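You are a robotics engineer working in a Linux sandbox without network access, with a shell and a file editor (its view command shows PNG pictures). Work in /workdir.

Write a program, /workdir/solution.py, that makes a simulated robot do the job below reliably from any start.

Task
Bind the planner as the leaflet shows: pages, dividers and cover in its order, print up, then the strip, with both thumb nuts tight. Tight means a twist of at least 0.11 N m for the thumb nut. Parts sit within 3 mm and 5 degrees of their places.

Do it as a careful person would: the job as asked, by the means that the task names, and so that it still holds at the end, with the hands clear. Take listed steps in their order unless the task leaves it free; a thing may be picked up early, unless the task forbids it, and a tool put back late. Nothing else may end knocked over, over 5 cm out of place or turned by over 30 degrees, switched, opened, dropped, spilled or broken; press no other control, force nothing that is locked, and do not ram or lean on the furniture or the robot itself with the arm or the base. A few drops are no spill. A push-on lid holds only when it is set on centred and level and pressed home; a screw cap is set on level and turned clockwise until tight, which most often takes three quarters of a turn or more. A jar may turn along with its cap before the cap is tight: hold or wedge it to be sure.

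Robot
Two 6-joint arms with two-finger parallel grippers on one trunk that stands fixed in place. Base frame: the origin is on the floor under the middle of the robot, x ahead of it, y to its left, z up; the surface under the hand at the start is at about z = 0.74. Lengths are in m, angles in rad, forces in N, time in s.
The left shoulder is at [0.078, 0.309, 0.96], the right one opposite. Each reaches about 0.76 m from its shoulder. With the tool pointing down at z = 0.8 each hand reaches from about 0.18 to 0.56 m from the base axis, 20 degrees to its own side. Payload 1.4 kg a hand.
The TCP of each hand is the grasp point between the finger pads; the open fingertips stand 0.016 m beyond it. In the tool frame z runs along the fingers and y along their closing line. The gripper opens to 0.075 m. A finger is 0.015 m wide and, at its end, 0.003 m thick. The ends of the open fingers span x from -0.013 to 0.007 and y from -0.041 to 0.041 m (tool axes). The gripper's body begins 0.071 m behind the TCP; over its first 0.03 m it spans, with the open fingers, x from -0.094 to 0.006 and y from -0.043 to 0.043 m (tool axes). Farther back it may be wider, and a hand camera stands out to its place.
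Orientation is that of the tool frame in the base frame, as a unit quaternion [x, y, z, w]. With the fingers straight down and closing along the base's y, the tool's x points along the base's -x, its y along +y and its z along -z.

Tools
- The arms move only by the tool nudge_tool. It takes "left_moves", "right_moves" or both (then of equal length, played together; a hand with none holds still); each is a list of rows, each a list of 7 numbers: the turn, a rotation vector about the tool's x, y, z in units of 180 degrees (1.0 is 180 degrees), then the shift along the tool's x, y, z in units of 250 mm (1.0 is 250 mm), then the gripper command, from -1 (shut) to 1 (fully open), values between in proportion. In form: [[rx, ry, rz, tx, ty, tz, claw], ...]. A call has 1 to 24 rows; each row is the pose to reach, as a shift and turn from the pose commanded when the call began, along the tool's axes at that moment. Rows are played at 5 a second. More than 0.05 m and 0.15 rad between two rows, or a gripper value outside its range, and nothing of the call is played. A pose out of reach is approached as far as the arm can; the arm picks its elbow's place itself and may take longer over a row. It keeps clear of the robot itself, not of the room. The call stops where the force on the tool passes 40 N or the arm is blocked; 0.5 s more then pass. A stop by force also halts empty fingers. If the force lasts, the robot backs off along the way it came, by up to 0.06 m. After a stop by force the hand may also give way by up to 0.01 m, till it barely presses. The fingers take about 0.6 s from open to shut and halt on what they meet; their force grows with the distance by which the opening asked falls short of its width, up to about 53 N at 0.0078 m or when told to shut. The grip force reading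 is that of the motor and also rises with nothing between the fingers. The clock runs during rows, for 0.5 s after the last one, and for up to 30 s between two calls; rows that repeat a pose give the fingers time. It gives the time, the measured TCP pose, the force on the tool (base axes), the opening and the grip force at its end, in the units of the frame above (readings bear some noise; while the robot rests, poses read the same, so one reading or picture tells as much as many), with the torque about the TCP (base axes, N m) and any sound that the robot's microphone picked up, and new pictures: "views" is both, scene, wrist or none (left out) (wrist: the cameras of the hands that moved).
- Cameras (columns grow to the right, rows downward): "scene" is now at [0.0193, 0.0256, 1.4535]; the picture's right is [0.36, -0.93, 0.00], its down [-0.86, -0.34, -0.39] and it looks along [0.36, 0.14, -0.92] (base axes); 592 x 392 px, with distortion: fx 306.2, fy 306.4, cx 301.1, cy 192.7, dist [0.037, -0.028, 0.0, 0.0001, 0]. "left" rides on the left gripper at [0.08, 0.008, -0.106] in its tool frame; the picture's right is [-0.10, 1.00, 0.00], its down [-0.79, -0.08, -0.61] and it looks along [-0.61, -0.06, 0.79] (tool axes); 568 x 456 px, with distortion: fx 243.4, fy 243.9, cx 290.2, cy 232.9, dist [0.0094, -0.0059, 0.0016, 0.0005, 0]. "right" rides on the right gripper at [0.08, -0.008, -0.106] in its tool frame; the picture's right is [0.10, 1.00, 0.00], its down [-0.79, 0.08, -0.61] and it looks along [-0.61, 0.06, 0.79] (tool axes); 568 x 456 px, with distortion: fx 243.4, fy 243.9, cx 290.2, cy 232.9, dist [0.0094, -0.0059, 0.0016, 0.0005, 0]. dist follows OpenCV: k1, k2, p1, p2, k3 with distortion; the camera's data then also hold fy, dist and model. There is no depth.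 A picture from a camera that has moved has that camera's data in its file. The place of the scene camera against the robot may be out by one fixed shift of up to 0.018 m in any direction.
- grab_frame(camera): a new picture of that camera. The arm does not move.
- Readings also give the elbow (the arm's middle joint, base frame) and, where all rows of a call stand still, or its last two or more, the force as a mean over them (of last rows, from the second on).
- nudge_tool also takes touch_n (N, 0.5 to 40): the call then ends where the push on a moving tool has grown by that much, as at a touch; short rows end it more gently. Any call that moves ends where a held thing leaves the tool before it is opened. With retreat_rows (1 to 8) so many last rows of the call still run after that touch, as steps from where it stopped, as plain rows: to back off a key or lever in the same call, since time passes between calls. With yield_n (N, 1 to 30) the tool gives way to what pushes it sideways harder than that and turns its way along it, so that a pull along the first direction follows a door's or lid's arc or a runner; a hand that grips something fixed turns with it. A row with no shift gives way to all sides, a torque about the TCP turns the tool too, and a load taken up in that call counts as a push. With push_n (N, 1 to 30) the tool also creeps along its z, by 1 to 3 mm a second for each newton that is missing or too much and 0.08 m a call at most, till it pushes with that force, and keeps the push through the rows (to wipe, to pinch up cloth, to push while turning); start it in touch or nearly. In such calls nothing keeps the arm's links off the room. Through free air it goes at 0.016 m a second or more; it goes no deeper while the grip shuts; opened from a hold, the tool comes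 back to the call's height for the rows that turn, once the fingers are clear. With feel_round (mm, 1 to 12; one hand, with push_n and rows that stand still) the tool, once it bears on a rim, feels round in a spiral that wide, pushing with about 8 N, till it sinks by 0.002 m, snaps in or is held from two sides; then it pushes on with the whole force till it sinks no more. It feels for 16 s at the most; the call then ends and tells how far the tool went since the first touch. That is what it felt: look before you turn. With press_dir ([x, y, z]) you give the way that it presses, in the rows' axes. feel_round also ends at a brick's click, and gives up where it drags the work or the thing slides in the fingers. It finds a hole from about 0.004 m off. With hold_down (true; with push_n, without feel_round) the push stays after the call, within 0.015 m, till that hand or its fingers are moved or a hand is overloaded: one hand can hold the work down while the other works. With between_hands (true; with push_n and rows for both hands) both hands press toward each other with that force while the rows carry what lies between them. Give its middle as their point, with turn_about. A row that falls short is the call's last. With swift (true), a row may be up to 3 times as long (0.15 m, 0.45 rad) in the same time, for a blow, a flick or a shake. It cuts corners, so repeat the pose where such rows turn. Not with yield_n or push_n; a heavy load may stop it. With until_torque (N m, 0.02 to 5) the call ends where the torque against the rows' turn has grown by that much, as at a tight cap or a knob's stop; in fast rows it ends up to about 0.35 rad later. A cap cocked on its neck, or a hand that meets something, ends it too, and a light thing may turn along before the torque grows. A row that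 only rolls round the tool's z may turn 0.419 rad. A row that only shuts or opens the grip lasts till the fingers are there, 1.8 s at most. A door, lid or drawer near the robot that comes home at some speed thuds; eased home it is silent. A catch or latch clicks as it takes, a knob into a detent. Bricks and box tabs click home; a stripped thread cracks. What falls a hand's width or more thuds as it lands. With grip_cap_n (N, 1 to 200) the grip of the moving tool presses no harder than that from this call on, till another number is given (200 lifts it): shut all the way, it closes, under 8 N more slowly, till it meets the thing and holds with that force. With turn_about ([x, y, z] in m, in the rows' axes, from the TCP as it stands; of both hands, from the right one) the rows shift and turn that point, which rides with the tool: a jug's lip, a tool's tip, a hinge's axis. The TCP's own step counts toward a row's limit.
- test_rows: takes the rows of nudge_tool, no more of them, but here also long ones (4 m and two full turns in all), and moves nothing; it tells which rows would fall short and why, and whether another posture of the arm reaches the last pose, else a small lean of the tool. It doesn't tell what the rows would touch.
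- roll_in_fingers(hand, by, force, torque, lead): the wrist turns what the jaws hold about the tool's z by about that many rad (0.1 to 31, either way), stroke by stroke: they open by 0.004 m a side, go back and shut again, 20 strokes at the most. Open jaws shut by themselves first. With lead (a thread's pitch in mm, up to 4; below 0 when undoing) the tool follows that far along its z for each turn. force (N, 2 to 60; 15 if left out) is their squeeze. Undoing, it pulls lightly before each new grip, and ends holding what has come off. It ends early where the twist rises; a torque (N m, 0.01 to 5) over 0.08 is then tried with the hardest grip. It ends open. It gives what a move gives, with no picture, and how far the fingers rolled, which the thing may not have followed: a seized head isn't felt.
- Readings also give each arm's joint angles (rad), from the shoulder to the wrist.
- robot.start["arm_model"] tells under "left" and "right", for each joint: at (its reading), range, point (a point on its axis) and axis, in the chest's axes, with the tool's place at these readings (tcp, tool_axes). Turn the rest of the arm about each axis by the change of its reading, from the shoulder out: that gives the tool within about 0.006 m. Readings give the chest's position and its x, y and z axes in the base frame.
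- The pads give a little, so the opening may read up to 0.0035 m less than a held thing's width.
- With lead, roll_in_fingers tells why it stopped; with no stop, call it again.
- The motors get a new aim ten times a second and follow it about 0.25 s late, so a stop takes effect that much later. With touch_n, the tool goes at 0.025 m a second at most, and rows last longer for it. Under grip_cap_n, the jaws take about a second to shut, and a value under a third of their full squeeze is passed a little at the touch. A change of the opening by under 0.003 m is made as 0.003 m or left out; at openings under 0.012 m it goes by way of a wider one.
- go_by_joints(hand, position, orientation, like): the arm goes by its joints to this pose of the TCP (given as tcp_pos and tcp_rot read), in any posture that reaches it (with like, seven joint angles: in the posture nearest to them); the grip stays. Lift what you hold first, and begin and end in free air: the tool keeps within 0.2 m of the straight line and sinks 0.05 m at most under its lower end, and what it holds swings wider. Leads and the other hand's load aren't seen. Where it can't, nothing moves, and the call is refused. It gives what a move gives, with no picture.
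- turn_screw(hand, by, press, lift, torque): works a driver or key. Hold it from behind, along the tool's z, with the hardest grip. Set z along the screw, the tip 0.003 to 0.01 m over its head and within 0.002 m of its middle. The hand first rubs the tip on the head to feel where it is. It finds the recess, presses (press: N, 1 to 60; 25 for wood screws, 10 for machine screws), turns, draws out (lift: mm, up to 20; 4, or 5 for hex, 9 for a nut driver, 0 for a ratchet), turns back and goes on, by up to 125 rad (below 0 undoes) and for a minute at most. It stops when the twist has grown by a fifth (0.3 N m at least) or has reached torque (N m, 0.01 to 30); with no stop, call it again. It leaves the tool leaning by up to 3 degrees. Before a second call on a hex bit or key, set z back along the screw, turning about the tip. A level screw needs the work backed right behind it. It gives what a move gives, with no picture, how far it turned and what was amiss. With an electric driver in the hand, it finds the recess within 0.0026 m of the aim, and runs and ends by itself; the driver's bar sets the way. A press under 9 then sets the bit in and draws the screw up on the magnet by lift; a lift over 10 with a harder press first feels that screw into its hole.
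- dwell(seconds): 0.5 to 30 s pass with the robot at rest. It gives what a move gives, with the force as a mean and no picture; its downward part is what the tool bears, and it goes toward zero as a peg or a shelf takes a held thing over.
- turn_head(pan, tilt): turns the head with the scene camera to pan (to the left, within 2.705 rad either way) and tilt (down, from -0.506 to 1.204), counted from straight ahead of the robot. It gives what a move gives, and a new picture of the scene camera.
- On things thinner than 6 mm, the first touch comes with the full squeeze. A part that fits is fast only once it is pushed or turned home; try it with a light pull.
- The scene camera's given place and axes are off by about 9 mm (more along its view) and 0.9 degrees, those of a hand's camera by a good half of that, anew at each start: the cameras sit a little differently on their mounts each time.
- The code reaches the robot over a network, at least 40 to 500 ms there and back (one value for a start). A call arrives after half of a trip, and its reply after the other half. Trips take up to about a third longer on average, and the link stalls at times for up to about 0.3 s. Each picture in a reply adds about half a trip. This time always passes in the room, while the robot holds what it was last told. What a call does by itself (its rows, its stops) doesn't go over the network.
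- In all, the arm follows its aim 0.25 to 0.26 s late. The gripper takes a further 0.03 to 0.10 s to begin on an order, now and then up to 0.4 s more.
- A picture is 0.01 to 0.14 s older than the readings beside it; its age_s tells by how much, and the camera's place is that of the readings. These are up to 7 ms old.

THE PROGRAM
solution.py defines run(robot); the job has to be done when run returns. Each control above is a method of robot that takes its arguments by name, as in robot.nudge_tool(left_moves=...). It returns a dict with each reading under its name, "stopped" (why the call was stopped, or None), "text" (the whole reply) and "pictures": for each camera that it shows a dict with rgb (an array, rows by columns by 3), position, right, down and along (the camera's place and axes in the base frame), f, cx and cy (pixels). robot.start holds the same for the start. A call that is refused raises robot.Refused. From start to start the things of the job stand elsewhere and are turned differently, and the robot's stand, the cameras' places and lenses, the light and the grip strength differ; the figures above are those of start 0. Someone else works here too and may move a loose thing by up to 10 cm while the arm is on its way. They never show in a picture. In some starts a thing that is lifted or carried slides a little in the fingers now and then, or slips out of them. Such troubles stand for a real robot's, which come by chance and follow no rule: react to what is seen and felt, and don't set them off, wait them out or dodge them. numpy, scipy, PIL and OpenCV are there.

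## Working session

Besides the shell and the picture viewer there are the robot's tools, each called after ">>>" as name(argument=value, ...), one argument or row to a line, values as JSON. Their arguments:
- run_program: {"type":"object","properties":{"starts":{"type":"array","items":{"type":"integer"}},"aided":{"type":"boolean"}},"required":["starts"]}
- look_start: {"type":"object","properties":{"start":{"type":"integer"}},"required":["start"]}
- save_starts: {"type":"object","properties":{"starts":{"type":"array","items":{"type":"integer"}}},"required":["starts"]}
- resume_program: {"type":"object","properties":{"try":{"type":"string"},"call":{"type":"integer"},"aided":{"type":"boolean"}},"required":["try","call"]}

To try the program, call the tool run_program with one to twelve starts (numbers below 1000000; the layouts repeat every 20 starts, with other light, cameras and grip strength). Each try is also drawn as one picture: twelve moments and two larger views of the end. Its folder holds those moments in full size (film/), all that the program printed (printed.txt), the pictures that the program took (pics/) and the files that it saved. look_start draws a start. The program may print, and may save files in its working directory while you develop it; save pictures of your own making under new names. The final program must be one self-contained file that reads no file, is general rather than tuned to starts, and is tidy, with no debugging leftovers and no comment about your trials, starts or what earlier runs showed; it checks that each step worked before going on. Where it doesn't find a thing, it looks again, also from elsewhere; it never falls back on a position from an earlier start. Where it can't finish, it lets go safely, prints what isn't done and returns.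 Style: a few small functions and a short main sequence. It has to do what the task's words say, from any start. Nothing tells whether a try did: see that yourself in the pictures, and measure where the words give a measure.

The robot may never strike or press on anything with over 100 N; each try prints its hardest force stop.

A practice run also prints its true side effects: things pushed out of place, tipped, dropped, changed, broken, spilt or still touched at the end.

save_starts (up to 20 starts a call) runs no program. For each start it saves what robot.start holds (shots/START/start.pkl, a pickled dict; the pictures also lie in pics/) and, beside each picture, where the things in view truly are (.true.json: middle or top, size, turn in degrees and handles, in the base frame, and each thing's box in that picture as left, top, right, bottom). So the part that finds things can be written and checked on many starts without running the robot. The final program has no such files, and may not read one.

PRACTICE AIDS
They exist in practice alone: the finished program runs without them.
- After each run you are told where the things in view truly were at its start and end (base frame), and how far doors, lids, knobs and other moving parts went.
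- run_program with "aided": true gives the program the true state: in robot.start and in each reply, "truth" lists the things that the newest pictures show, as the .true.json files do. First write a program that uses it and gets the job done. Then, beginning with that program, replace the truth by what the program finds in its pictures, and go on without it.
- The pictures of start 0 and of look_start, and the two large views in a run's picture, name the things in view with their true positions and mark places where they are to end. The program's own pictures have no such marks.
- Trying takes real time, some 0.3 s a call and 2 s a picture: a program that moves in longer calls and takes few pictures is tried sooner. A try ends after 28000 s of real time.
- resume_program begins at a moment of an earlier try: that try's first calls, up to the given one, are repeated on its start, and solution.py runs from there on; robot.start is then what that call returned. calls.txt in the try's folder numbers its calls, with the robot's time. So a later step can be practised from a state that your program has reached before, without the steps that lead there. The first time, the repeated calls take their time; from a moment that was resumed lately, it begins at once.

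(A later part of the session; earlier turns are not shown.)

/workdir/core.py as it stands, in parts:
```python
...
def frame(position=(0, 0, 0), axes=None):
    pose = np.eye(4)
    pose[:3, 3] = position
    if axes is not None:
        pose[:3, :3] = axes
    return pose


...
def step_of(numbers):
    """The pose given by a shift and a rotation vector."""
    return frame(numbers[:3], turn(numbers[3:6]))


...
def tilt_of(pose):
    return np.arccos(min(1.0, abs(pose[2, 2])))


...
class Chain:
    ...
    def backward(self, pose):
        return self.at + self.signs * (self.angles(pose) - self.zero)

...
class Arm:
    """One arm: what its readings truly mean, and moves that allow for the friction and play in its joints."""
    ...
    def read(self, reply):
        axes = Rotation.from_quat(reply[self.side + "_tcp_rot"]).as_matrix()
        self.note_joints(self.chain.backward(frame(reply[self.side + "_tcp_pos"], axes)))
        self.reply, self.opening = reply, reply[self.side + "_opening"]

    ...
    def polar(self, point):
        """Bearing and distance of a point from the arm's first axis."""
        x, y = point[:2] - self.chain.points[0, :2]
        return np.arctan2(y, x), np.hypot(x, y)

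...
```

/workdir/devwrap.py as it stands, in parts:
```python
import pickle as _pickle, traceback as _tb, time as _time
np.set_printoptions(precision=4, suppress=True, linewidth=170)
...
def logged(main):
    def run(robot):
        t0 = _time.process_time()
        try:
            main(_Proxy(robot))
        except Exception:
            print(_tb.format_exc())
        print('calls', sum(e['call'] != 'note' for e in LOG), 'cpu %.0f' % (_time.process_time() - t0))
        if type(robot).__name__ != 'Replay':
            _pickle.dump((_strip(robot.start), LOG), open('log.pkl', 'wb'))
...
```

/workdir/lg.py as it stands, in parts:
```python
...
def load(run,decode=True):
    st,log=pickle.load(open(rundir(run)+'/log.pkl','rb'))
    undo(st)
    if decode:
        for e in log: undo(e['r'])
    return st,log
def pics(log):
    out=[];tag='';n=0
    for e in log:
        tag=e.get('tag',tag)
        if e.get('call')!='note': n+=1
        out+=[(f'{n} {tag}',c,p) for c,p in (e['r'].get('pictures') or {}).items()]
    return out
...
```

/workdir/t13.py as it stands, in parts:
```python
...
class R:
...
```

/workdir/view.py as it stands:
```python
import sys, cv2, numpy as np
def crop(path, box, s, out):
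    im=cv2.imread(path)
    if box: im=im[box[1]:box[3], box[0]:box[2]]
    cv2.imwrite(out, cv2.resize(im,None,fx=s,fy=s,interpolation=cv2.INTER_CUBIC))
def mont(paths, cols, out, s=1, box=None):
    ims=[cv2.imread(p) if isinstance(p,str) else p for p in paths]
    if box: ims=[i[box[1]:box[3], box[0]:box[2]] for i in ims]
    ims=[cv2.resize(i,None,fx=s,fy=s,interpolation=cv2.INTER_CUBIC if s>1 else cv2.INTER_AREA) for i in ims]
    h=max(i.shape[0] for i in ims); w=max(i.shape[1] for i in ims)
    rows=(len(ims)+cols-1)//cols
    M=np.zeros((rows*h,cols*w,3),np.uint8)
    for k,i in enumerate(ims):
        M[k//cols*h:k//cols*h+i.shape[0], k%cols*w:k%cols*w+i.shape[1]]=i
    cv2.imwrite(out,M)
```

>>> run_program(
  starts=[0,3,4,5,7,12,14,17],
  aided=true,
)

```text
start 0: the program ran to its end; ended at 256 s after 83 calls; force stops 0; side effects: none; picture: runs/018_start0/film.png
truly, at the start (base frame, m): planner back cover middle [0.412, 0.116, 0.764], turned 141.0 degrees; green page block middle [0.288, 0.427, 0.756], turned 11.0 degrees; green divider middle [0.276, -0.219, 0.753], turned -1.0 degrees; yellow page block middle [0.304, 0.341, 0.756], turned 11.0 degrees; yellow divider middle [0.279, -0.043, 0.753], turned -1.0 degrees; pink page block middle [0.272, 0.514, 0.756], turned 11.0 degrees; pink divider middle [0.277, -0.131, 0.753], turned -1.0 degrees; planner front cover middle [0.435, 0.455, 0.753], turned -79.0 degrees; binding strip middle [0.424, -0.183, 0.754], turned -91.0 degrees; thumb nut middle [0.454, -0.062, 0.751], turned 86.0 degrees; thumb nut middle [0.308, 0.03, 0.747], turned -9.0 degrees; brown divider tray middle [0.33, -0.132, 0.746], turned -91.0 degrees; grey page tray middle [0.342, 0.438,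 0.746], turned -79.0 degrees
truly, at the end (base frame, m): planner back cover middle [0.412, 0.116, 0.764], turned 141.0 degrees; green page block middle [0.288, 0.427, 0.756], turned 11.0 degrees; green divider middle [0.276, -0.219, 0.753], turned -1.0 degrees; yellow page block middle [0.304, 0.341, 0.756], turned 11.0 degrees; yellow divider middle [0.279, -0.043, 0.753], turned -1.0 degrees; pink page block middle [0.272, 0.514, 0.756], turned 11.0 degrees; pink divider middle [0.277, -0.131, 0.753], turned -1.0 degrees; planner front cover middle [0.435, 0.455, 0.753], turned -79.0 degrees; binding strip middle [0.424, -0.183, 0.754], turned -91.0 degrees; thumb nut middle [0.454, -0.062, 0.751], turned 86.0 degrees; thumb nut middle [0.308, 0.03, 0.747], turned -9.0 degrees; grey page tray middle [0.342, 0.438, 0.746], turned -79.0 degrees; brown divider tray middle [0.33, -0.132, 0.746], turned -91.0 degrees; planner leaflet middle [0.691, 0.143, 0.873], turned -90.0 degrees
truly, parts that move: flowered notebook cover turns from 0 (shut) to 185 (open) degrees: -0 at the start, -0 to -0 on the way, -0 at the end; three-sticker case lid turns from 0 (shut) to 175 (open) degrees: -0 at the start, -0 to -0 on the way, -0 at the end; pink notebook cover turns from 0 (shut) to 185 (open) degrees: -0 at the start, -0 to -0 on the way, -0 at the end; four-sticker case catch turns from 0 (shut) to 80 (open) degrees: -0 at the start, -0 to -0 on the way, -0 at the end
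Traceback (most recent call last):
  File "solution.py", line 1156, in run
    main(_Proxy(robot))
    ~~~~^^^^^^^^^^^^^^^
  File "solution.py", line 1104, in run
    settle_planner(bench)
    ~~~~~~~~~~~~~~^^^^^^^
  File "solution.py", line 1032, in settle_planner
    shift(bench, top, goal)
    ~~~~~^^^^^^^^^^^^^^^^^^
  File "solution.py", line 1009, in shift
    pick_up(bench.use(arm), part, grasp)
    ~~~~~~~^^^^^^^^^^^^^^^^^^^^^^^^^^^^^
  File "solution.py", line 960, in pick_up
    check_hold(arm, part)
    ~~~~~~~~~~^^^^^^^^^^^
  File "solution.py", line 939, in check_hold
    raise Trouble(f"the {part.name} is not in the hand")
<run_path>.Trouble: the back cover is not in the hand

calls 83 cpu 96

start 3: the program ran to its end; ended at 274 s after 85 calls; force stops 0; side effects: none; picture: runs/018_start3/film.png
truly, at the start (base frame, m): planner back cover middle [0.481, 0.076, 0.764], turned 77.0 degrees; green page block middle [0.463, 0.368, 0.756], turned 3.0 degrees; green divider middle [0.448, -0.263, 0.753], turned 0.0 degrees; yellow page block middle [0.467, 0.28, 0.756], turned 3.0 degrees; yellow divider middle [0.448, -0.087, 0.753], turned 0.0 degrees; pink page block middle [0.458, 0.456, 0.756], turned 3.0 degrees; pink divider middle [0.448, -0.175, 0.753], turned 0.0 degrees; planner front cover middle [0.612, 0.376, 0.753], turned -87.0 degrees; binding strip middle [0.595, -0.225, 0.754], turned -90.0 degrees; thumb nut middle [0.402, -0.018, 0.747], turned 18.0 degrees; thumb nut middle [0.593, -0.019, 0.747], turned -19.0 degrees; brown divider tray middle [0.5, -0.175, 0.746], turned -90.0 degrees; grey page tray middle [0.518, 0.371, 0.746], turned -87.0 degrees
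truly, at the end (base frame, m): planner back cover middle [0.481, 0.076, 0.764], turned 77.0 degrees; green page block middle [0.463, 0.368, 0.756], turned 3.0 degrees; green divider middle [0.448, -0.263, 0.753], turned 0.0 degrees; yellow page block middle [0.467, 0.28, 0.756], turned 3.0 degrees; yellow divider middle [0.448, -0.087, 0.753], turned 0.0 degrees; pink page block middle [0.458, 0.456, 0.756], turned 3.0 degrees; pink divider middle [0.448, -0.175, 0.753], turned 0.0 degrees; planner front cover middle [0.612, 0.376, 0.753], turned -87.0 degrees; thumb nut middle [0.402, -0.018, 0.747], turned 18.0 degrees; thumb nut middle [0.593, -0.019, 0.747], turned -19.0 degrees; brown divider tray middle [0.5, -0.175, 0.746], turned -90.0 degrees; grey page tray middle [0.518, 0.371, 0.746], turned -87.0 degrees; planner leaflet middle [0.843, 0.101, 0.873], turned -81.0 degrees
Traceback (most recent call last):
  File "solution.py", line 1156, in run
    main(_Proxy(robot))
    ~~~~^^^^^^^^^^^^^^^
  File "solution.py", line 1104, in run
    settle_planner(bench)
    ~~~~~~~~~~~~~~^^^^^^^
  File "solution.py", line 1032, in settle_planner
    shift(bench, top, goal)
    ~~~~~^^^^^^^^^^^^^^^^^^
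  File "solution.py", line 1009, in shift
    pick_up(bench.use(arm), part, grasp)
    ~~~~~~~^^^^^^^^^^^^^^^^^^^^^^^^^^^^^
  File "solution.py", line 960, in pick_up
    check_hold(arm, part)
    ~~~~~~~~~~^^^^^^^^^^^
  File "solution.py", line 939, in check_hold
    raise Trouble(f"the {part.name} is not in the hand")
<run_path>.Trouble: the back cover is not in the hand

calls 85 cpu 89

start 4: the program ran to its end; ended at 717 s after 276 calls; force stops 0; side effects: none; picture: runs/018_start4/film.png
truly, at the start (base frame, m): planner back cover middle [0.454, 0.277, 0.764], turned -169.0 degrees; green page block middle [0.461, 0.568, 0.756], turned -8.0 degrees; green divider middle [0.458, -0.051, 0.753], turned 0.0 degrees; yellow page block middle [0.449, 0.481, 0.756], turned -8.0 degrees; yellow divider middle [0.458, 0.125, 0.753], turned 0.0 degrees; pink page block middle [0.474, 0.655, 0.756], turned -8.0 degrees; pink divider middle [0.458, 0.037, 0.753], turned 0.0 degrees; planner front cover middle [0.61, 0.547, 0.753], turned -98.0 degrees; binding strip middle [0.605, -0.013, 0.754], turned -90.0 degrees; thumb nut middle [0.533, -0.169, 0.747], turned 173.0 degrees; thumb nut middle [0.572, 0.162, 0.751], turned -19.0 degrees; grey page tray middle [0.516, 0.561, 0.746], turned -98.0 degrees
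truly, at the end (base frame, m): planner back cover middle [0.449, 0.266, 0.764], turned 4.0 degrees; green page block middle [0.45, 0.267, 0.747], turned 4.0 degrees; yellow page block middle [0.448, 0.267, 0.757], turned 4.0 degrees; yellow divider middle [0.454, 0.267, 0.762], turned 4.0 degrees; pink page block middle [0.474, 0.655, 0.756], turned -8.0 degrees; pink divider middle [0.458, 0.037, 0.753], turned 0.0 degrees; planner front cover middle [0.61, 0.547, 0.753], turned -98.0 degrees; binding strip middle [0.605, -0.013, 0.754], turned -90.0 degrees; thumb nut middle [0.533, -0.169, 0.747], turned 173.0 degrees; thumb nut middle [0.572, 0.162, 0.751], turned -19.0 degrees; grey page tray middle [0.516, 0.561, 0.746], turned -98.0 degrees; planner leaflet middle [0.83, 0.379, 0.873], turned -83.0 degrees
Traceback (most recent call last):
  File "solution.py", line 1156, in run
    main(_Proxy(robot))
    ~~~~^^^^^^^^^^^^^^^
  File "solution.py", line 1106, in run
    bind(bench, part)
    ~~~~^^^^^^^^^^^^^
  File "solution.py", line 1088, in bind
    locate(bench, part)
    ~~~~~~^^^^^^^^^^^^^
  File "solution.py", line 789, in locate
    raise Missing(f"the {part.name} was not found")
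<run_path>.Missing: the pink pages was not found

calls 276 cpu 137

start 5: the program ran to its end; ended at 957 s after 379 calls; force stops 0; side effects: pl strip is still touched; picture: runs/018_start5/film.png
truly, at the start (base frame, m): planner back cover middle [0.554, 0.08, 0.764], turned -15.0 degrees; green page block middle [0.414, 0.396, 0.756], turned -7.0 degrees; green divider middle [0.379, -0.216, 0.753], turned -3.0 degrees; yellow page block middle [0.403, 0.309, 0.756], turned -7.0 degrees; yellow divider middle [0.388, -0.041, 0.753], turned -3.0 degrees; pink page block middle [0.425, 0.484, 0.756], turned -7.0 degrees; pink divider middle [0.383, -0.129, 0.753], turned -3.0 degrees; planner front cover middle [0.563, 0.378, 0.753], turned -97.0 degrees; binding strip middle [0.528, -0.186, 0.754], turned -93.0 degrees; thumb nut middle [0.511, -0.014, 0.751], turned 117.0 degrees; thumb nut middle [0.551, -0.032, 0.751], turned -93.0 degrees; brown divider tray middle [0.435, -0.131, 0.746], turned -93.0 degrees; grey page tray middle [0.468, 0.39, 0.746], turned -97.0 degrees
truly, at the end (base frame, m): planner back cover middle [0.391, 0.134, 0.764], turned 63.0 degrees; green page block middle [0.392, 0.134, 0.747], turned 63.0 degrees; green divider middle [0.393, 0.14, 0.752], turned 63.0 degrees; yellow page block middle [0.391, 0.135, 0.757], turned 63.0 degrees; yellow divider middle [0.393, 0.14, 0.762], turned 63.0 degrees; pink page block middle [0.392, 0.135, 0.767], turned 63.0 degrees; pink divider middle [0.394, 0.14, 0.772], turned 64.0 degrees; planner front cover middle [0.398, 0.145, 0.783], turned 64.0 degrees; binding strip middle [0.442, 0.123, 0.772], turned -116.0 degrees; thumb nut middle [0.511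, -0.014, 0.751], turned 117.0 degrees; brown divider tray middle [0.435, -0.131, 0.746], turned -93.0 degrees; grey page tray middle [0.468, 0.39, 0.746], turned -97.0 degrees; planner leaflet middle [0.785, 0.204, 0.873], turned -85.0 degrees
truly, parts that move: four-sticker case catch turns from 0 (shut) to 80 (open) degrees: -0 at the start, -0 to -0 on the way, -0 at the end; lilac notebook cover turns from 0 (shut) to 185 (open) degrees: -0 at the start, -0 to -0 on the way, -0 at the end
Traceback (most recent call last):
  File "solution.py", line 1156, in run
    main(_Proxy(robot))
    ~~~~^^^^^^^^^^^^^^^
  File "solution.py", line 1106, in run
    bind(bench, part)
    ~~~~^^^^^^^^^^^^^
  File "solution.py", line 1092, in bind
    thread(bench, arm)
    ~~~~~~^^^^^^^^^^^^
  File "solution.py", line 1078, in thread
    if not any(start_on_posts(bench, arm) for _ in range(6)):
           ~~~^^^^^^^^^^^^^^^^^^^^^^^^^^^^^^^^^^^^^^^^^^^^^^
  File "solution.py", line 1078, in <genexpr>
    if not any(start_on_posts(bench, arm) for _ in range(6)):
               ~~~~~~~~~~~~~~^^^^^^^^^^^^
  File "solution.py", line 1061, in start_on_posts
    peek(bench, arm)
    ~~~~^^^^^^^^^^^^
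  File "solution.py", line 1045, in peek
    sight(measure_load(arm), top, 0.03)
    ~~~~~^^^^^^^^^^^^^^^^^^^^^^^^^^^^^^
  File "solution.py", line 933, in sight
    raise Trouble(f"the {part.name} is no longer there")
<run_path>.Trouble: the front cover is no longer there

calls 379 cpu 152

start 7: the program ran to its end; ended at 704 s after 281 calls; force stops 0; side effects: none; picture: runs/018_start7/film.png
truly, at the start (base frame, m): planner back cover middle [0.523, 0.269, 0.764], turned 169.0 degrees; green page block middle [0.414, 0.591, 0.756], turned -8.0 degrees; green divider middle [0.416, -0.074, 0.753], turned 5.0 degrees; yellow page block middle [0.402, 0.504, 0.756], turned -8.0 degrees; yellow divider middle [0.4, 0.101, 0.753], turned 5.0 degrees; pink page block middle [0.427, 0.678, 0.756], turned -8.0 degrees; pink divider middle [0.408, 0.013, 0.753], turned 5.0 degrees; planner front cover middle [0.563, 0.57, 0.753], turned -98.0 degrees; binding strip middle [0.559, -0.023, 0.754], turned -85.0 degrees; thumb nut middle [0.523, 0.15, 0.751], turned -2.0 degrees; thumb nut middle [0.582, 0.11, 0.751], turned -147.0 degrees; brown divider tray middle [0.46, 0.018, 0.746], turned -85.0 degrees
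truly, at the end (base frame, m): planner back cover middle [0.406, 0.239, 0.764], turned 5.0 degrees; green page block middle [0.406, 0.239, 0.747], turned 5.0 degrees; green divider middle [0.412, 0.239, 0.752], turned 5.0 degrees; yellow page block middle [0.406, 0.238, 0.757], turned 5.0 degrees; yellow divider middle [0.411, 0.24, 0.762], turned 5.0 degrees; pink page block middle [0.406, 0.24, 0.767], turned 5.0 degrees; pink divider middle [0.408, 0.097, 0.753], turned 1.0 degrees; planner front cover middle [0.563, 0.57, 0.753], turned -98.0 degrees; binding strip middle [0.559, -0.023, 0.754], turned -85.0 degrees; thumb nut middle [0.523, 0.15, 0.751], turned -2.0 degrees; thumb nut middle [0.582, 0.11, 0.751], turned -147.0 degrees; brown divider tray middle [0.46, 0.018, 0.746], turned -85.0 degrees; planner leaflet middle [0.758, 0.308, 0.873], turned -91.0 degrees; grey page tray middle [0.469, 0.583, 0.746], turned -98.0 degrees
Traceback (most recent call last):
  File "solution.py", line 1156, in run
    main(_Proxy(robot))
    ~~~~^^^^^^^^^^^^^^^
  File "solution.py", line 1106, in run
    bind(bench, part)
    ~~~~^^^^^^^^^^^^^
  File "solution.py", line 1092, in bind
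    thread(bench, arm)
    ~~~~~~^^^^^^^^^^^^
  File "solution.py", line 1078, in thread
    if not any(start_on_posts(bench, arm) for _ in range(6)):
           ~~~^^^^^^^^^^^^^^^^^^^^^^^^^^^^^^^^^^^^^^^^^^^^^^
  File "solution.py", line 1078, in <genexpr>
    if not any(start_on_posts(bench, arm) for _ in range(6)):
               ~~~~~~~~~~~~~~^^^^^^^^^^^^
  File "solution.py", line 1061, in start_on_posts
    peek(bench, arm)
    ~~~~^^^^^^^^^^^^
  File "solution.py", line 1043, in peek
    carry(arm, raised(hand, 0.015) @ arm.held)
    ~~~~~^^^^^^^^^^^^^^^^^^^^^^^^^^^^^^^^^^^^^
  File "solution.py", line 968, in carry
    check_hold(arm, arm.load)
    ~~~~~~~~~~^^^^^^^^^^^^^^^
  File "solution.py", line 939, in check_hold
    raise Trouble(f"the {part.name} is not in the hand")
<run_path>.Trouble: the pink divider is not in the hand

calls 281 cpu 133

start 12: the program ran to its end; ended at 409 s after 143 calls; force stops 0; side effects: none; picture: runs/018_start12/film.png
truly, at the start (base frame, m): planner back cover middle [0.32, 0.299, 0.764], turned -58.0 degrees; green page block middle [0.309, 0.582, 0.756], turned -5.0 degrees; green divider middle [0.27, -0.063, 0.753], turned -5.0 degrees; yellow page block middle [0.301, 0.495, 0.756], turned -5.0 degrees; yellow divider middle [0.286, 0.112, 0.753], turned -5.0 degrees; pink page block middle [0.317, 0.67, 0.756], turned -5.0 degrees; pink divider middle [0.278, 0.024, 0.753], turned -5.0 degrees; planner front cover middle [0.458, 0.568, 0.753], turned -95.0 degrees; binding strip middle [0.42, -0.039, 0.754], turned -95.0 degrees; thumb nut middle [0.443, 0.062, 0.751], turned -114.0 degrees; thumb nut middle [0.416, 0.124, 0.751], turned 98.0 degrees; brown divider tray middle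 [0.33, 0.019, 0.746], turned -95.0 degrees; grey page tray middle [0.364, 0.577, 0.746], turned -95.0 degrees; planner leaflet middle [0.688, 0.307, 0.873], turned -80.0 degrees
truly, at the end (base frame, m): planner back cover middle [0.288, 0.305, 0.764], turned -87.0 degrees; green page block middle [0.309, 0.582, 0.756], turned -5.0 degrees; green divider middle [0.27, -0.063, 0.753], turned -5.0 degrees; yellow page block middle [0.301, 0.495, 0.756], turned -5.0 degrees; yellow divider middle [0.286, 0.112, 0.753], turned -5.0 degrees; pink page block middle [0.317, 0.67, 0.756], turned -5.0 degrees; pink divider middle [0.278, 0.024, 0.753], turned -5.0 degrees; planner front cover middle [0.458, 0.568, 0.753], turned -95.0 degrees; binding strip middle [0.42, -0.039, 0.754], turned -95.0 degrees; thumb nut middle [0.443, 0.062, 0.751], turned -114.0 degrees; thumb nut middle [0.416, 0.124, 0.751], turned 98.0 degrees; grey page tray middle [0.364, 0.577, 0.746], turned -95.0 degrees
truly, parts that move: three-sticker case lid turns from 0 (shut) to 175 (open) degrees: -0 at the start, -0 to -0 on the way, -0 at the end; three-sticker case catch turns from 0 (shut) to 80 (open) degrees: -0 at the start, -0 to -0 on the way, -0 at the end; pink notebook cover turns from 0 (shut) to 185 (open) degrees: -0 at the start, -0 to -0 on the way, -0 at the end; four-sticker case catch turns from 0 (shut) to 80 (open) degrees: -0 at the start, -0 to -0 on the way, -0 at the end
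Traceback (most recent call last):
  File "solution.py", line 1156, in run
    main(_Proxy(robot))
    ~~~~^^^^^^^^^^^^^^^
  File "solution.py", line 1106, in run
    bind(bench, part)
    ~~~~^^^^^^^^^^^^^
  File "solution.py", line 1088, in bind
    locate(bench, part)
    ~~~~~~^^^^^^^^^^^^^
  File "solution.py", line 789, in locate
    raise Missing(f"the {part.name} was not found")
<run_path>.Missing: the green pages was not found

calls 143 cpu 117

start 14: the program ran to its end; ended at 415 s after 154 calls; force stops 0; side effects: pl divider green is still touched; picture: runs/018_start14/film.png
truly, at the start (base frame, m): planner back cover middle [0.452, 0.223, 0.764], turned -16.0 degrees; green page block middle [0.4, 0.48, 0.756], turned 15.0 degrees; green divider middle [0.384, -0.157, 0.753], turned 1.0 degrees; yellow page block middle [0.423, 0.395, 0.756], turned 15.0 degrees; yellow divider middle [0.379, 0.019, 0.753], turned 1.0 degrees; pink page block middle [0.377, 0.565, 0.756], turned 15.0 degrees; pink divider middle [0.382, -0.069, 0.753], turned 1.0 degrees; planner front cover middle [0.545, 0.52, 0.753], turned -75.0 degrees; binding strip middle [0.53, -0.116, 0.754], turned -89.0 degrees; thumb nut middle [0.52, 0.038, 0.751], turned -151.0 degrees; thumb nut middle [0.565, 0.041, 0.751], turned 17.0 degrees; brown divider tray middle [0.434, -0.068, 0.746], turned -89.0 degrees; grey page tray middle [0.453, 0.495, 0.746], turned -75.0 degrees
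truly, at the end (base frame, m): planner back cover middle [0.381, 0.182, 0.764], turned 62.0 degrees; green page block middle [0.381, 0.183, 0.747], turned 62.0 degrees; green divider middle [0.378, 0.184, 0.832], turned 63.0 degrees; yellow page block middle [0.423, 0.395, 0.756], turned 15.0 degrees; yellow divider middle [0.379, 0.019, 0.753], turned 1.0 degrees; pink page block middle [0.377, 0.565, 0.756], turned 15.0 degrees; pink divider middle [0.382, -0.069, 0.753], turned 1.0 degrees; planner front cover middle [0.545, 0.52, 0.753], turned -75.0 degrees; binding strip middle [0.53, -0.116, 0.754], turned -89.0 degrees; thumb nut middle [0.52, 0.038, 0.751], turned -151.0 degrees; thumb nut middle [0.565, 0.041, 0.751], turned 17.0 degrees; brown divider tray middle [0.434, -0.068, 0.746], turned -89.0 degrees; grey page tray middle [0.453, 0.495, 0.746], turned -75.0 degrees; planner leaflet middle [0.791, 0.198, 0.873], turned -91.0 degrees
truly, parts that move: four-sticker case catch turns from 0 (shut) to 80 (open) degrees: -0 at the start, -0 to -0 on the way, -0 at the end
Traceback (most recent call last):
  File "solution.py", line 1156, in run
    main(_Proxy(robot))
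    ~~~~^^^^^^^^^^^^^^^
  File "solution.py", line 1106, in run
    bind(bench, part)
    ~~~~^^^^^^^^^^^^^
  File "solution.py", line 1092, in bind
    thread(bench, arm)
    ~~~~~~^^^^^^^^^^^^
  File "solution.py", line 1078, in thread
    if not any(start_on_posts(bench, arm) for _ in range(6)):
           ~~~^^^^^^^^^^^^^^^^^^^^^^^^^^^^^^^^^^^^^^^^^^^^^^
  File "solution.py", line 1078, in <genexpr>
    if not any(start_on_posts(bench, arm) for _ in range(6)):
               ~~~~~~~~~~~~~~^^^^^^^^^^^^
  File "solution.py", line 1061, in start_on_posts
    peek(bench, arm)
    ~~~~^^^^^^^^^^^^
  File "solution.py", line 1045, in peek
    sight(measure_load(arm), top, 0.03)
    ~~~~~^^^^^^^^^^^^^^^^^^^^^^^^^^^^^^
  File "solution.py", line 933, in sight
    raise Trouble(f"the {part.name} is no longer there")
<run_path>.Trouble: the green pages is no longer there

calls 154 cpu 111

start 17: the program ran to its end; ended at 510 s after 194 calls; force stops 0; side effects: pl divider yellow is still touched; picture: runs/018_start17/film.png
truly, at the start (base frame, m): planner back cover middle [0.383, 0.189, 0.764], turned 137.0 degrees; green page block middle [0.304, 0.507, 0.756], turned 9.0 degrees; green divider middle [0.295, -0.156, 0.753], turned -4.0 degrees; yellow page block middle [0.317, 0.42, 0.756], turned 9.0 degrees; yellow divider middle [0.307, 0.02, 0.753], turned -4.0 degrees; pink page block middle [0.29, 0.594, 0.756], turned 9.0 degrees; pink divider middle [0.301, -0.068, 0.753], turned -4.0 degrees; planner front cover middle [0.452, 0.53, 0.753], turned -81.0 degrees; binding strip middle [0.445, -0.128, 0.754], turned -94.0 degrees; thumb nut middle [0.432, -0.015, 0.751], turned -94.0 degrees; thumb nut middle [0.472, 0.002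, 0.751], turned -174.0 degrees; brown divider tray middle [0.353, -0.072, 0.746], turned -94.0 degrees; grey page tray middle [0.358, 0.515, 0.746], turned -81.0 degrees
truly, at the end (base frame, m): planner back cover middle [0.286, 0.229, 0.764], turned -107.0 degrees; green page block middle [0.287, 0.23, 0.747], turned -107.0 degrees; green divider middle [0.285, 0.224, 0.752], turned -107.0 degrees; yellow page block middle [0.286, 0.23, 0.757], turned -107.0 degrees; yellow divider middle [0.346, 0.257, 0.794], turned -107.0 degrees; pink divider middle [0.301, -0.068, 0.753], turned -4.0 degrees; planner front cover middle [0.452, 0.53, 0.753], turned -81.0 degrees; binding strip middle [0.445, -0.128, 0.754], turned -94.0 degrees; thumb nut middle [0.432, -0.015, 0.751], turned -94.0 degrees; thumb nut middle [0.472, 0.002, 0.751], turned -174.0 degrees; grey page tray middle [0.358, 0.515, 0.746], turned -81.0 degrees; planner leaflet middle [0.643, 0.226, 0.873], turned -91.0 degrees; brown divider tray middle [0.353, -0.072, 0.746], turned -94.0 degrees
truly, parts that move: three-sticker case lid turns from 0 (shut) to 175 (open) degrees: -0 at the start, -0 to -0 on the way, -0 at the end; pink notebook cover turns from 0 (shut) to 185 (open) degrees: -0 at the start, -0 to -0 on the way, -0 at the end; four-sticker case lid turns from 0 (shut) to 175 (open) degrees: -0 at the start, -0 to -0 on the way, -0 at the end; four-sticker case catch turns from 0 (shut) to 80 (open) degrees: -0 at the start, -0 to -0 on the way, -0 at the end
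Traceback (most recent call last):
  File "solution.py", line 1156, in run
    main(_Proxy(robot))
    ~~~~^^^^^^^^^^^^^^^
  File "solution.py", line 1106, in run
    bind(bench, part)
    ~~~~^^^^^^^^^^^^^
  File "solution.py", line 1092, in bind
    thread(bench, arm)
    ~~~~~~^^^^^^^^^^^^
  File "solution.py", line 1078, in thread
    if not any(start_on_posts(bench, arm) for _ in range(6)):
           ~~~^^^^^^^^^^^^^^^^^^^^^^^^^^^^^^^^^^^^^^^^^^^^^^
  File "solution.py", line 1078, in <genexpr>
    if not any(start_on_posts(bench, arm) for _ in range(6)):
               ~~~~~~~~~~~~~~^^^^^^^^^^^^
  File "solution.py", line 1061, in start_on_posts
    peek(bench, arm)
    ~~~~^^^^^^^^^^^^
  File "solution.py", line 1045, in peek
    sight(measure_load(arm), top, 0.03)
    ~~~~~^^^^^^^^^^^^^^^^^^^^^^^^^^^^^^
  File "solution.py", line 933, in sight
    raise Trouble(f"the {part.name} is no longer there")
<run_path>.Trouble: the yellow pages is no longer there

calls 194 cpu 113
```

```bash
cd /workdir && sed -i 's/            print(_tb.format_exc())/            _e = _sys.exc_info(); print(" > ".join(f"{f.name}:{f.lineno}" for f in _tb.extract_tb(_e[2])[1:]), repr(_e[1]))/; s/^import pickle as _pickle,/import sys as _sys, pickle as _pickle,/' devwrap.py; for s in 0 3; do python3 tr.py 018_start$s 67 | cut -c1-150; echo; done; python3 tr.py 018_start4 245 | cut -c1-150; echo;  python3 tr.py 018_start12 60 | cut -c1-150
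```

```text
67#29 inspect back cover left hint=(414 109 4.1 141d) found=(413 108 2.9 141d)
67#29 work pose=(304 124 2.9 -30d) was=(413 108 2.9 141d)
71#30 sight back cover share=0.971 pose=(408 126 2.4 140d) was=(413 108 2.9 141d)
73#31 sight back cover share=0.986 pose=(409 127 4.0 140d) was=(408 126 2.4 140d)
75#32 sight back cover share=0.957 pose=(409 128 3.4 140d) was=(409 127 4.0 140d)
75#32 grasp back cover miss=0.1 -2.4 6.1 depth=0.00698
78#33 sight back cover share=0.979 pose=(409 128 3.7 140d) was=(409 128 3.4 140d)
78#33 grasp back cover miss=0.5 0.3 5.0 depth=0.00642
81#34 sight back cover share=0.971 pose=(410 127 2.6 140d) was=(409 128 3.7 140d)
81#34 grasp back cover miss=1.5 -0.5 5.4 depth=0.0067
83#34 gripped back cover opening=0

69#30 inspect back cover left hint=(482 75 2.9 78d) found=(482 73 3.3 78d)
69#30 work pose=(449 99 3.3 15d) was=(482 73 3.3 78d)
73#31 sight back cover share=0.814 pose=(481 80 6.1 77d) was=(482 73 3.3 78d)
75#32 sight back cover share=0.95 pose=(480 81 6.1 77d) was=(481 80 6.1 77d)
77#33 sight back cover share=0.921 pose=(480 81 4.3 77d) was=(480 81 6.1 77d)
77#33 grasp back cover miss=-1.2 1.4 5.5 depth=0.00909
80#34 sight back cover share=0.914 pose=(479 80 4.7 77d) was=(480 81 4.3 77d)
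80#34 grasp back cover miss=2.5 -0.7 4.7 depth=0.00733
83#35 sight back cover share=0.914 pose=(479 80 4.5 77d) was=(479 80 4.7 77d)
83#35 grasp back cover miss=0.9 -1.7 6.3 depth=0.00769
85#35 gripped back cover opening=0

253#94 hints pink pages found=0.58 0.71
256#95 inspect pink pages left hint=(473 650 21.2 -8d) found=
273#103 hints pink pages found=0.80
276#104 inspect pink pages left hint=(473 651 21.4 -8d) found=

64#28 hints back cover found=0.59 0.63
64#28 hints green pages found=0.73 0.39
64#28 hints green divider found=0.82 0.72
64#28 hints yellow pages found=0.93
64#28 hints yellow divider found=0.79 0.87
64#28 hints pink pages found=0.58 0.55
64#28 hints pink divider found=0.83 0.88 0.90
64#28 hints front cover found=0.65 0.84
64#28 hints strip found=0.59 0.51 0.43
64#28 hints thumb nut found=0.63 0.56 0.59 0.53
67#29 inspect back cover left hint=(320 282 1.0 -59d) found=(319 284 1.7 -59d)
67#29 work pose=(291 293 1.7 -90d) was=(319 284 1.7 -59d)
69#30 sight back cover share=0.979 pose=(319 285 2.1 -59d) was=(319 284 1.7 -59d)
71#31 sight back cover share=0.971 pose=(319 285 1.8 -59d) was=(319 285 2.1 -59d)
73#32 sight back cover share=0.957 pose=(318 285 1.6 -59d) was=(319 285 1.8 -59d)
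73#32 grasp back cover miss=-0.9 -0.6 1.0 depth=0.00481
74#32 gripped back cover opening=0.0553
81#33 inspect back cover left hint=(291 293 1.7 -90d) found=(288 291 1.9 -88d)
83#34 inspect green pages left hint=(313 571 19.0 -6d) found=
100#42 hints green pages found=0.70 0.37
103#43 inspect green pages left hint=(314 571 19.2 -6d) found=
120#51 hints green pages found=0.81
123#52 inspect green pages left hint=(313 572 19.5 -6d) found=
140#60 hints green pages found=0.60 0.37
143#61 inspect green pages left hint=(315 571 17.9 -6d) found=
```

```bash
cd /workdir && cat > pv.py <<'EOF'
# python3 pv.py RUN:idx RUN:idx ... -> v/b.png
import sys,lg
from view import mont
ims=[]; cache={}
for a in sys.argv[1:]:
    run,idx=a.split(':')
    if run not in cache: cache[run]=lg.pics(lg.load(run,False)[1])
    for i in idx.split(','): t,c,p=cache[run][int(i)]; ims.append(lg.lab(f'{run} #{i} {c}',p))
mont(ims,4 if len(ims)>6 else 3,'v/b.png',.75 if len(ims)>6 else 1)
EOF
python3 pv.py 018_start0:32,34 018_start3:33,35 018_start4:95 018_start12:34 018_start14:-1 018_start17:-1 018_start5:-1,-2,-4,-5 && echo ok; python3 tr.py 018_start5 330 | cut -c1-130 | tail -32
```

```text
ok
343#125 hints front cover found=0.37 0.50
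346#126 inspect front cover left hint=(403 155 36.9 63d) found=
361#133 hints front cover found=0.52
364#134 inspect front cover left hint=(405 157 31.3 63d) found=(413 139 14.2 64d)
364#134 bound front cover pose=(413 139 14.2 64d) level=0.774
367#135 inspect strip right hint=(530 -188 16.6 87d) found=(528 -188 17.4 87d)
369#136 sight strip share=0.859 pose=(527 -188 17.9 87d) was=(528 -188 17.4 87d)
371#137 sight strip share=0.859 pose=(527 -188 18.1 87d) was=(527 -188 17.9 87d)
373#138 sight strip share=0.782 pose=(527 -186 17.6 87d) was=(527 -188 18.1 87d)
373#138 grasp strip miss=-2.4 -0.6 1.7 depth=0.006
374#138 gripped strip opening=0.0175
379#139 load strip share=0.753 slip=2.3 0.0 -0.7 6.7 10.5 -8.0
379#139 sight front cover share=0.221 pose=(444 133 13.3 37d) was=(413 139 14.2 64d)
```

View /workdir/v/b.png

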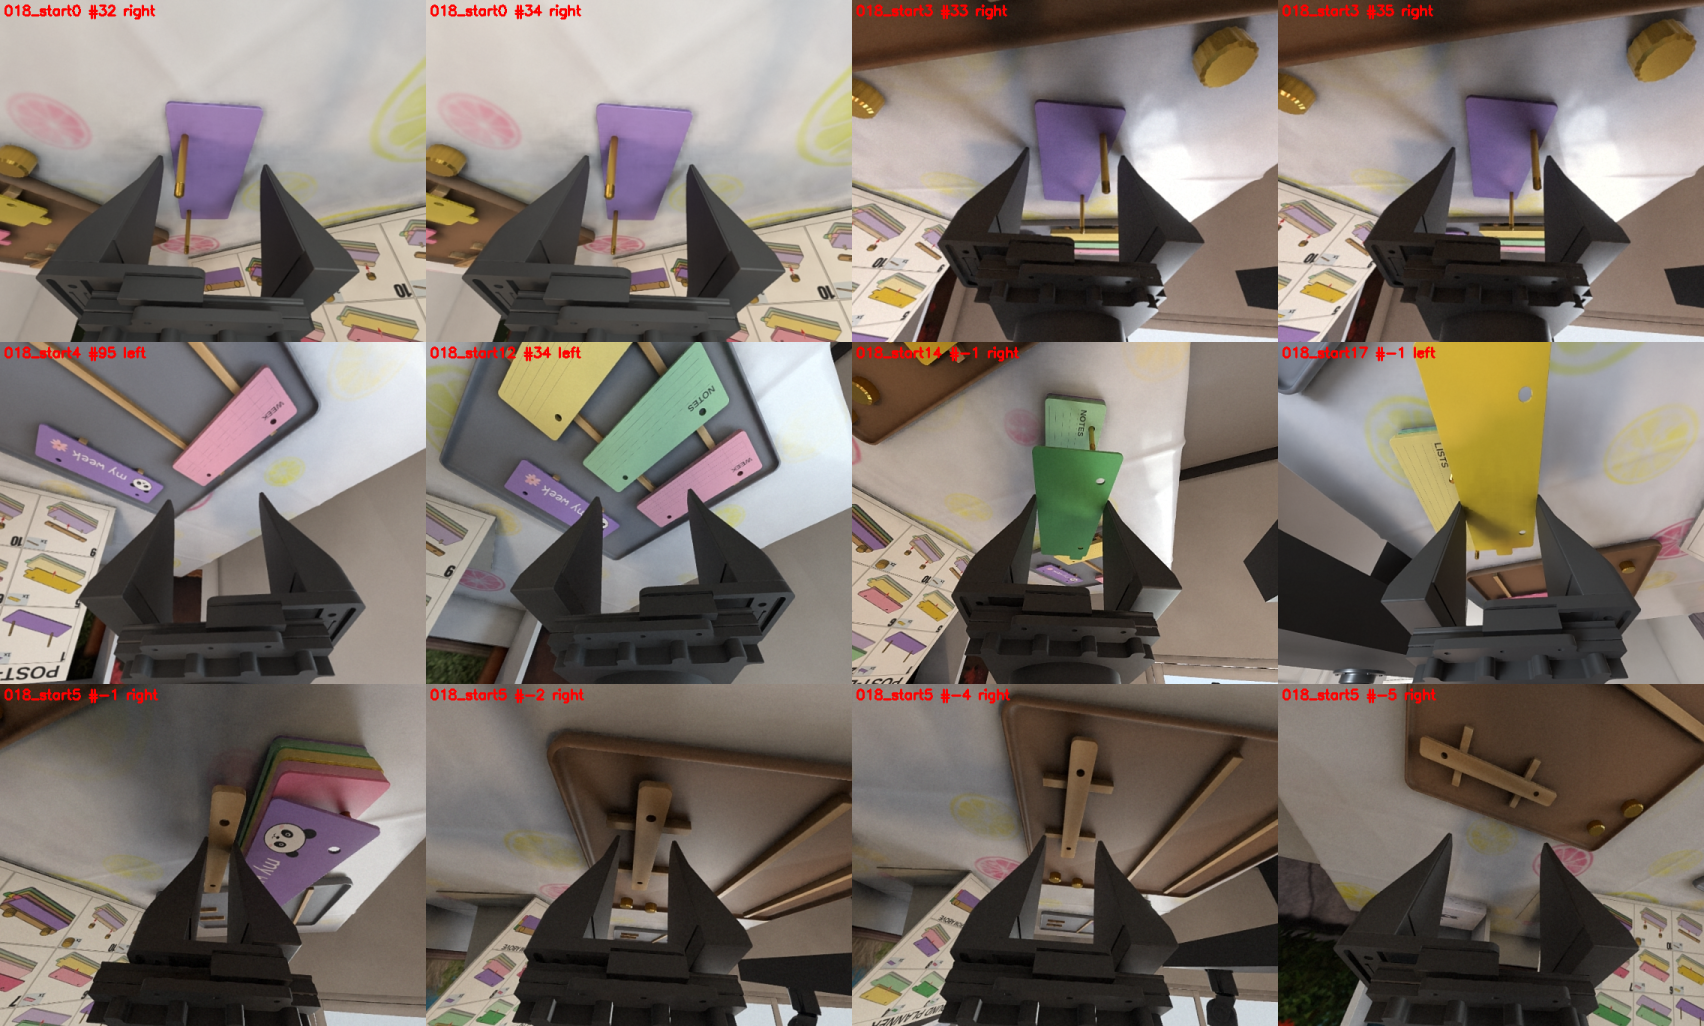

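```bash
cd /workdir && python3 tr.py 018_start5 300 345 | cut -c1-130 | head -40; cat > t16.py <<'EOF'
from core import *; import lg,sys
np.set_printoptions(precision=3, suppress=True, linewidth=180)
st,log=lg.load(sys.argv[1],False); side=sys.argv[2]
calls=[e for e in log if e['call']!='note']
for n in range(int(sys.argv[3]),int(sys.argv[4])+1):
    e=calls[n-1]; r=e['r']
    if side+'_tcp_pos' in r:
        A=Rotation.from_quat(r[side+'_tcp_rot']).as_matrix()
        print(n,e['call'],len(e['kw'].get(side+'_moves',[])),'t %.1f'%r['t'],np.array(r[side+'_tcp_pos'])*1e3,'tilt %.2f'%tilt_of(A),'F',r.get(side+'_mean force',r[side+'_wrist_force']),'open',r[side+'_opening'],r[side+'_finger_force'],r['stopped'] or '',r.get('sound',''))
EOF
python3 t16.py 018_start0 right 70 83; python3 t16.py 018_start3 right 72 85;  python3 t16.py 018_start7 left 272 281
```

```text
304#107 inspect front cover left hint=(399 136 37.5 63d) found=
321#115 hints front cover found=0.43 0.31 0.47 0.53
324#116 inspect front cover left hint=(412 162 22.8 63d) found=
326#117 inspect front cover left hint=(429 195 21.6 63d) found=
343#125 hints front cover found=0.37 0.50
70 nudge_tool 10 t 230.2 [387.  125.3 811.1] tilt 0.25 F [0.87, 0.41, 1.01] open 0.075 0.0  
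72 nudge_tool 10 t 233.6 [381.3 143.3 776.2] tilt 0.23 F [-3.08, -5.02, 0.46] open 0.075 0.1  
74 nudge_tool 11 t 236.8 [383.7 147.5 765.1] tilt 0.23 F [-3.35, -6.73, 2.47] open 0.075 0.1  
76 nudge_tool 8 t 239.4 [379.  140.1 766. ] tilt 0.22 F [2.17, 2.73, -0.87] open 0.075 0.1  
77 nudge_tool 10 t 242.0 [382.5 145.7 766.3] tilt 0.24 F [2.43, 3.4, 0.66] open 0.075 0.1  
79 nudge_tool 8 t 244.6 [387.7 153.2 784.5] tilt 0.25 F [2.9, 3.74, -0.57] open 0.075 0.1  
80 nudge_tool 12 t 247.6 [384.5 144.6 764.7] tilt 0.23 F [2.51, 4.07, 7.11] open 0.075 0.0  
82 nudge_tool 8 t 250.2 [387.8 146.3 782.7] tilt 0.24 F [1.13, 1.62, -0.19] open 0.075 0.1  
83 nudge_tool 3 t 255.8 [390.6 148.8 791.3] tilt 0.25 F [0.35, 0.98, -0.41] open 0.0 0.0  
72 nudge_tool 8 t 245.3 [474.6  54.6 813.7] tilt 0.42 F [0.0, 0.12, 1.47] open 0.075 0.2  
74 nudge_tool 10 t 249.3 [474.4  60.7 776.3] tilt 0.42 F [-4.02, -3.83, 0.68] open 0.075 0.0  
76 nudge_tool 11 t 253.0 [470.3  59.3 761.7] tilt 0.41 F [-0.67, -2.07, 5.24] open 0.075 0.1  
78 nudge_tool 8 t 256.2 [469.4  57.3 766.1] tilt 0.41 F [0.18, 0.19, -1.78] open 0.075 0.1  
79 nudge_tool 10 t 259.1 [473.1  61.7 763.2] tilt 0.43 F [-3.61, -3.13, 1.13] open 0.075 0.0  
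81 nudge_tool 8 t 262.2 [472.9  56.3 770.4] tilt 0.41 F [-0.57, 0.18, -1.84] open 0.075 0.1  
82 nudge_tool 10 t 265.0 [475.7  57.8 764.4] tilt 0.43 F [0.02, 0.65, 1.28] open 0.075 0.1  
84 nudge_tool 8 t 268.1 [470.6  59.9 773.5] tilt 0.42 F [-0.07, -0.18, -1.76] open 0.075 0.1  
85 nudge_tool 3 t 273.9 [472.5  61.7 779.2] tilt 0.42 F [1.43, 1.11, -1.44] open 0.0 0.2  
273 nudge_tool 17 t 688.9 [378.5  17.2 813.3] tilt 0.21 F [1.12, -0.6, 0.99] open 0.0749 0.0  
275 nudge_tool 10 t 692.8 [379.1  14.9 781.7] tilt 0.23 F [0.38, 0.04, 1.17] open 0.0749 0.1  
277 nudge_tool 11 t 696.2 [375.9  13.9 765.6] tilt 0.21 F [0.19, 0.29, 1.75] open 0.0749 0.0  
279 nudge_tool 3 t 699.2 [374.6  13.4 763.7] tilt 0.21 F [0.33, 0.34, 1.65] open 0.0555 6.9  
280 nudge_tool 23 t 703.5 [386.4 176.  821.9] tilt 0.18 F [-0.1, 0.0, -0.4] open 0.0361 0.0 stopped in row 16 (left hand): the held thing left the tool; the commanded pose is now the measured one 
281 go_by_joints 0 t 704.4 [386.3 176.  821.8] tilt 0.18 F [-0.1, 0.4, -0.7] open 0.0213 0.1  
```

```bash
cd /workdir && python3 tr.py 018_start5 272 304 | cut -c1-130; cat > t17.py <<'EOF'
from core import *; import lg,glob
from t13 import R
np.set_printoptions(precision=1, suppress=True, linewidth=180)
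rows=[]
for run in sorted(glob.glob('runs/018*')):
    st,log=lg.load(run[5:],False); rb=R(); rb.start=st
    A={s:Arm(rb,s) for s in('left','right')}
    for e in log:
        if e['call']=='go_by_joints' and e['r']:
            a=A[e['kw']['hand']]; a.aim=frame(e['kw']['position'],Rotation.from_quat(e['kw']['orientation']).as_matrix()); a.read(e['r'])
        if e['call']=='nudge_tool':
            s='left' if 'left_moves' in e['kw'] else 'right'; a=A[s]; M=np.array(e['kw'][s+'_moves'])
            P=[a.aim@step_of(np.r_[m[3:6]*.25,m[:3]*np.pi]) for m in M]; q0=a.joints
            a.aim=P[-1]; a.read(e['r'])
            if len(M)>7 and np.allclose(M[-1],M[-4]) and not e['r']['stopped'] and e['r'][s+'_tcp_pos'][2]>.775:
                Q=np.array([a.chain.backward(p) for p in P]); h=np.sign(Q[-1]-Q[-8])*(abs(Q[-1]-Q[-8])>.01)*(abs(a.joints-q0)>.015)
                rows.append((run,s,a.polar(a.aim[:3,3])[1],h,(Q[-1]-a.joints)*1e3))
for j in (0,1,2,3,4,5):
    for hh in (1,-1):
        o=''
        for lo,hi in((.1,.3),(.3,.37),(.37,.44),(.44,.5),(.5,.7)):
            v=[r[4][j] for r in rows if lo<r[2]<=hi and r[3][j]==hh]
            o+=' %5.1f+-%4.1f(%3d)'%(np.median(v),np.std(v),len(v)) if v else ' '*17
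        print('J%d %+d'%(j+1,hh),o)
for run in sorted({r[0] for r in rows}):
    print(run[-7:],[ [int(np.median([r[4][j] for r in rows if r[0]==run and r[1]==s and r[3][j]==hh] or [0])) for j in (1,2,3) for hh in (1,-1)] for s in ('left','right')])
EOF
python3 t17.py
```

```text
272#97 inspect pink divider right hint=(391 135 37.3 63d) found=(392 137 37.6 63d)
272#97 bound pink divider pose=(392 137 37.6 63d) level=0.772
276#98 inspect front cover left hint=(567 372 13.9 -97d) found=(566 370 14.0 -97d)
278#99 sight front cover share=0.953 pose=(567 370 14.5 -97d) was=(566 370 14.0 -97d)
280#100 sight front cover share=0.942 pose=(566 370 14.4 -97d) was=(567 370 14.5 -97d)
282#101 sight front cover share=0.913 pose=(565 370 12.3 -97d) was=(566 370 14.4 -97d)
282#101 grasp front cover miss=-0.9 0.8 1.7 depth=0.006
283#101 gripped front cover opening=0.0551
288#102 load front cover share=0.882 slip=-0.3 0.2 1.5 -3.5 3.0 -2.7
288#102 sight pink divider share=0.661 pose=(399 136 35.5 63d) was=(392 137 37.6 63d)
291#103 load front cover share=0.928 slip=-0.4 0.1 -0.3 -4.0 2.1 3.3
291#103 planner share=0.471 moved=0.0 -0.0 0.0 -0.0 -0.0 -0.0
291#103 misses misses=-0.3 0.7 0.8 -0.3 1.0 1.0
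294#104 load front cover share=0.895 slip=-0.0 -0.0 -0.0 1.8 -0.3 -0.0
294#104 planner share=0.382 moved=0.1 0.2 -0.0 -0.0 0.0 0.1
294#104 misses misses=-0.5 1.6 0.4 -0.5 1.5 0.8
297#105 load front cover share=0.895 slip=-0.0 -0.0 -0.0 2.1 0.1 -0.2
297#105 planner share=0.5 moved=0.2 -0.3 -0.0 -0.0 0.0 -0.2
297#105 misses misses=-0.0 -0.0 2.5 -0.0 -0.0 2.7
297#105 descend front cover tries=2
299#106 load front cover share=0.902 slip=-0.0 -0.0 0.2 -1.3 9.3 0.4
299#106 planner share=0.375 moved=0.2 -0.0 -0.0 0.0 0.0 -0.0
299#106 misses misses=-0.0 0.5 -4.1 -0.0 0.6 -5.1
304#107 inspect front cover left hint=(399 136 37.5 63d) found=
J1 +1    6.8+- 2.5( 45)   7.7+- 2.2( 62)   7.2+- 2.1( 74)   6.3+- 1.6( 34)   7.6+- 0.6(  2)
J1 -1   -7.6+- 2.1( 10)  -6.2+- 2.4( 29)  -6.8+- 1.5( 49)  -6.8+- 0.8( 11)  -4.4+- 1.3(  4)
J2 +1   12.8+- 3.0( 20)  17.4+- 3.3( 94)  19.5+- 4.5(115)  21.7+- 5.8( 44)  21.0+- 7.1( 18)
J2 -1  -15.5+- 3.9( 54) -21.7+- 4.1( 33) -25.0+- 3.4( 22) -28.0+- 1.4(  4) -32.5+-10.3(  3)
J3 +1   12.6+- 3.5( 77)  13.8+- 4.3( 59)  13.3+- 4.7( 43)  15.2+- 5.2(  9)   6.6+- 7.9( 22)
J3 -1  -17.4+- 1.3(  2) -16.1+- 3.1( 24) -18.1+- 6.1(111) -18.6+-11.1( 45) -12.7+-16.0( 17)
J4 +1    9.1+- 3.0( 23)   8.5+- 4.1( 18)  10.0+- 4.6( 75)  10.7+- 7.2( 33)  14.1+-16.1( 11)
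J4 -1  -11.8+- 3.4( 32) -13.8+- 3.5( 93) -12.3+- 4.2( 49) -12.1+- 4.4( 10)  -8.6+- 7.9( 27)
J5 +1   10.7+- 2.7(  6)  12.4+- 3.1( 22)  13.0+- 2.0( 34)  12.0+- 1.9( 10)  16.9+- 1.3(  2)
J5 -1  -14.7+- 2.9(  5) -12.6+- 3.2( 28) -12.9+- 2.6( 27) -11.4+- 2.9( 13)  -9.8+- 3.2(  2)
J6 +1    7.1+- 3.4( 21)   9.7+- 3.0( 32)   9.6+- 2.8( 39)   9.0+- 2.5(  9)  12.6+- 5.3(  4)
J6 -1   -8.7+- 3.2( 18)  -8.7+- 3.0( 35) -10.1+- 2.8( 49)  -8.6+- 3.1( 11)  -9.3+- 2.9(  3)
_start0 [[20, -16, 14, -14, 7, -13], [22, -17, 10, -18, 9, -12]]
start12 [[19, -19, 14, -18, 8, -14], [20, -20, 13, -19, 14, -15]]
start14 [[18, -18, 11, -15, 8, -12], [16, -16, 12, -15, 9, -12]]
start17 [[15, -21, 11, -16, 9, -10], [21, -22, 12, -15, 8, -11]]
_start3 [[19, -20, 13, -16, 6, -13], [22, -20, 10, -20, 9, -11]]
_start4 [[18, -19, 14, -20, 9, -15], [21, -26, 15, -24, 12, -13]]
_start5 [[20, -16, 10, -18, 10, -11], [17, -19, 11, -15, 10, -12]]
_start7 [[17, -21, 14, -18, 7, -13], [21, -17, 15, -21, 11, -11]]
```

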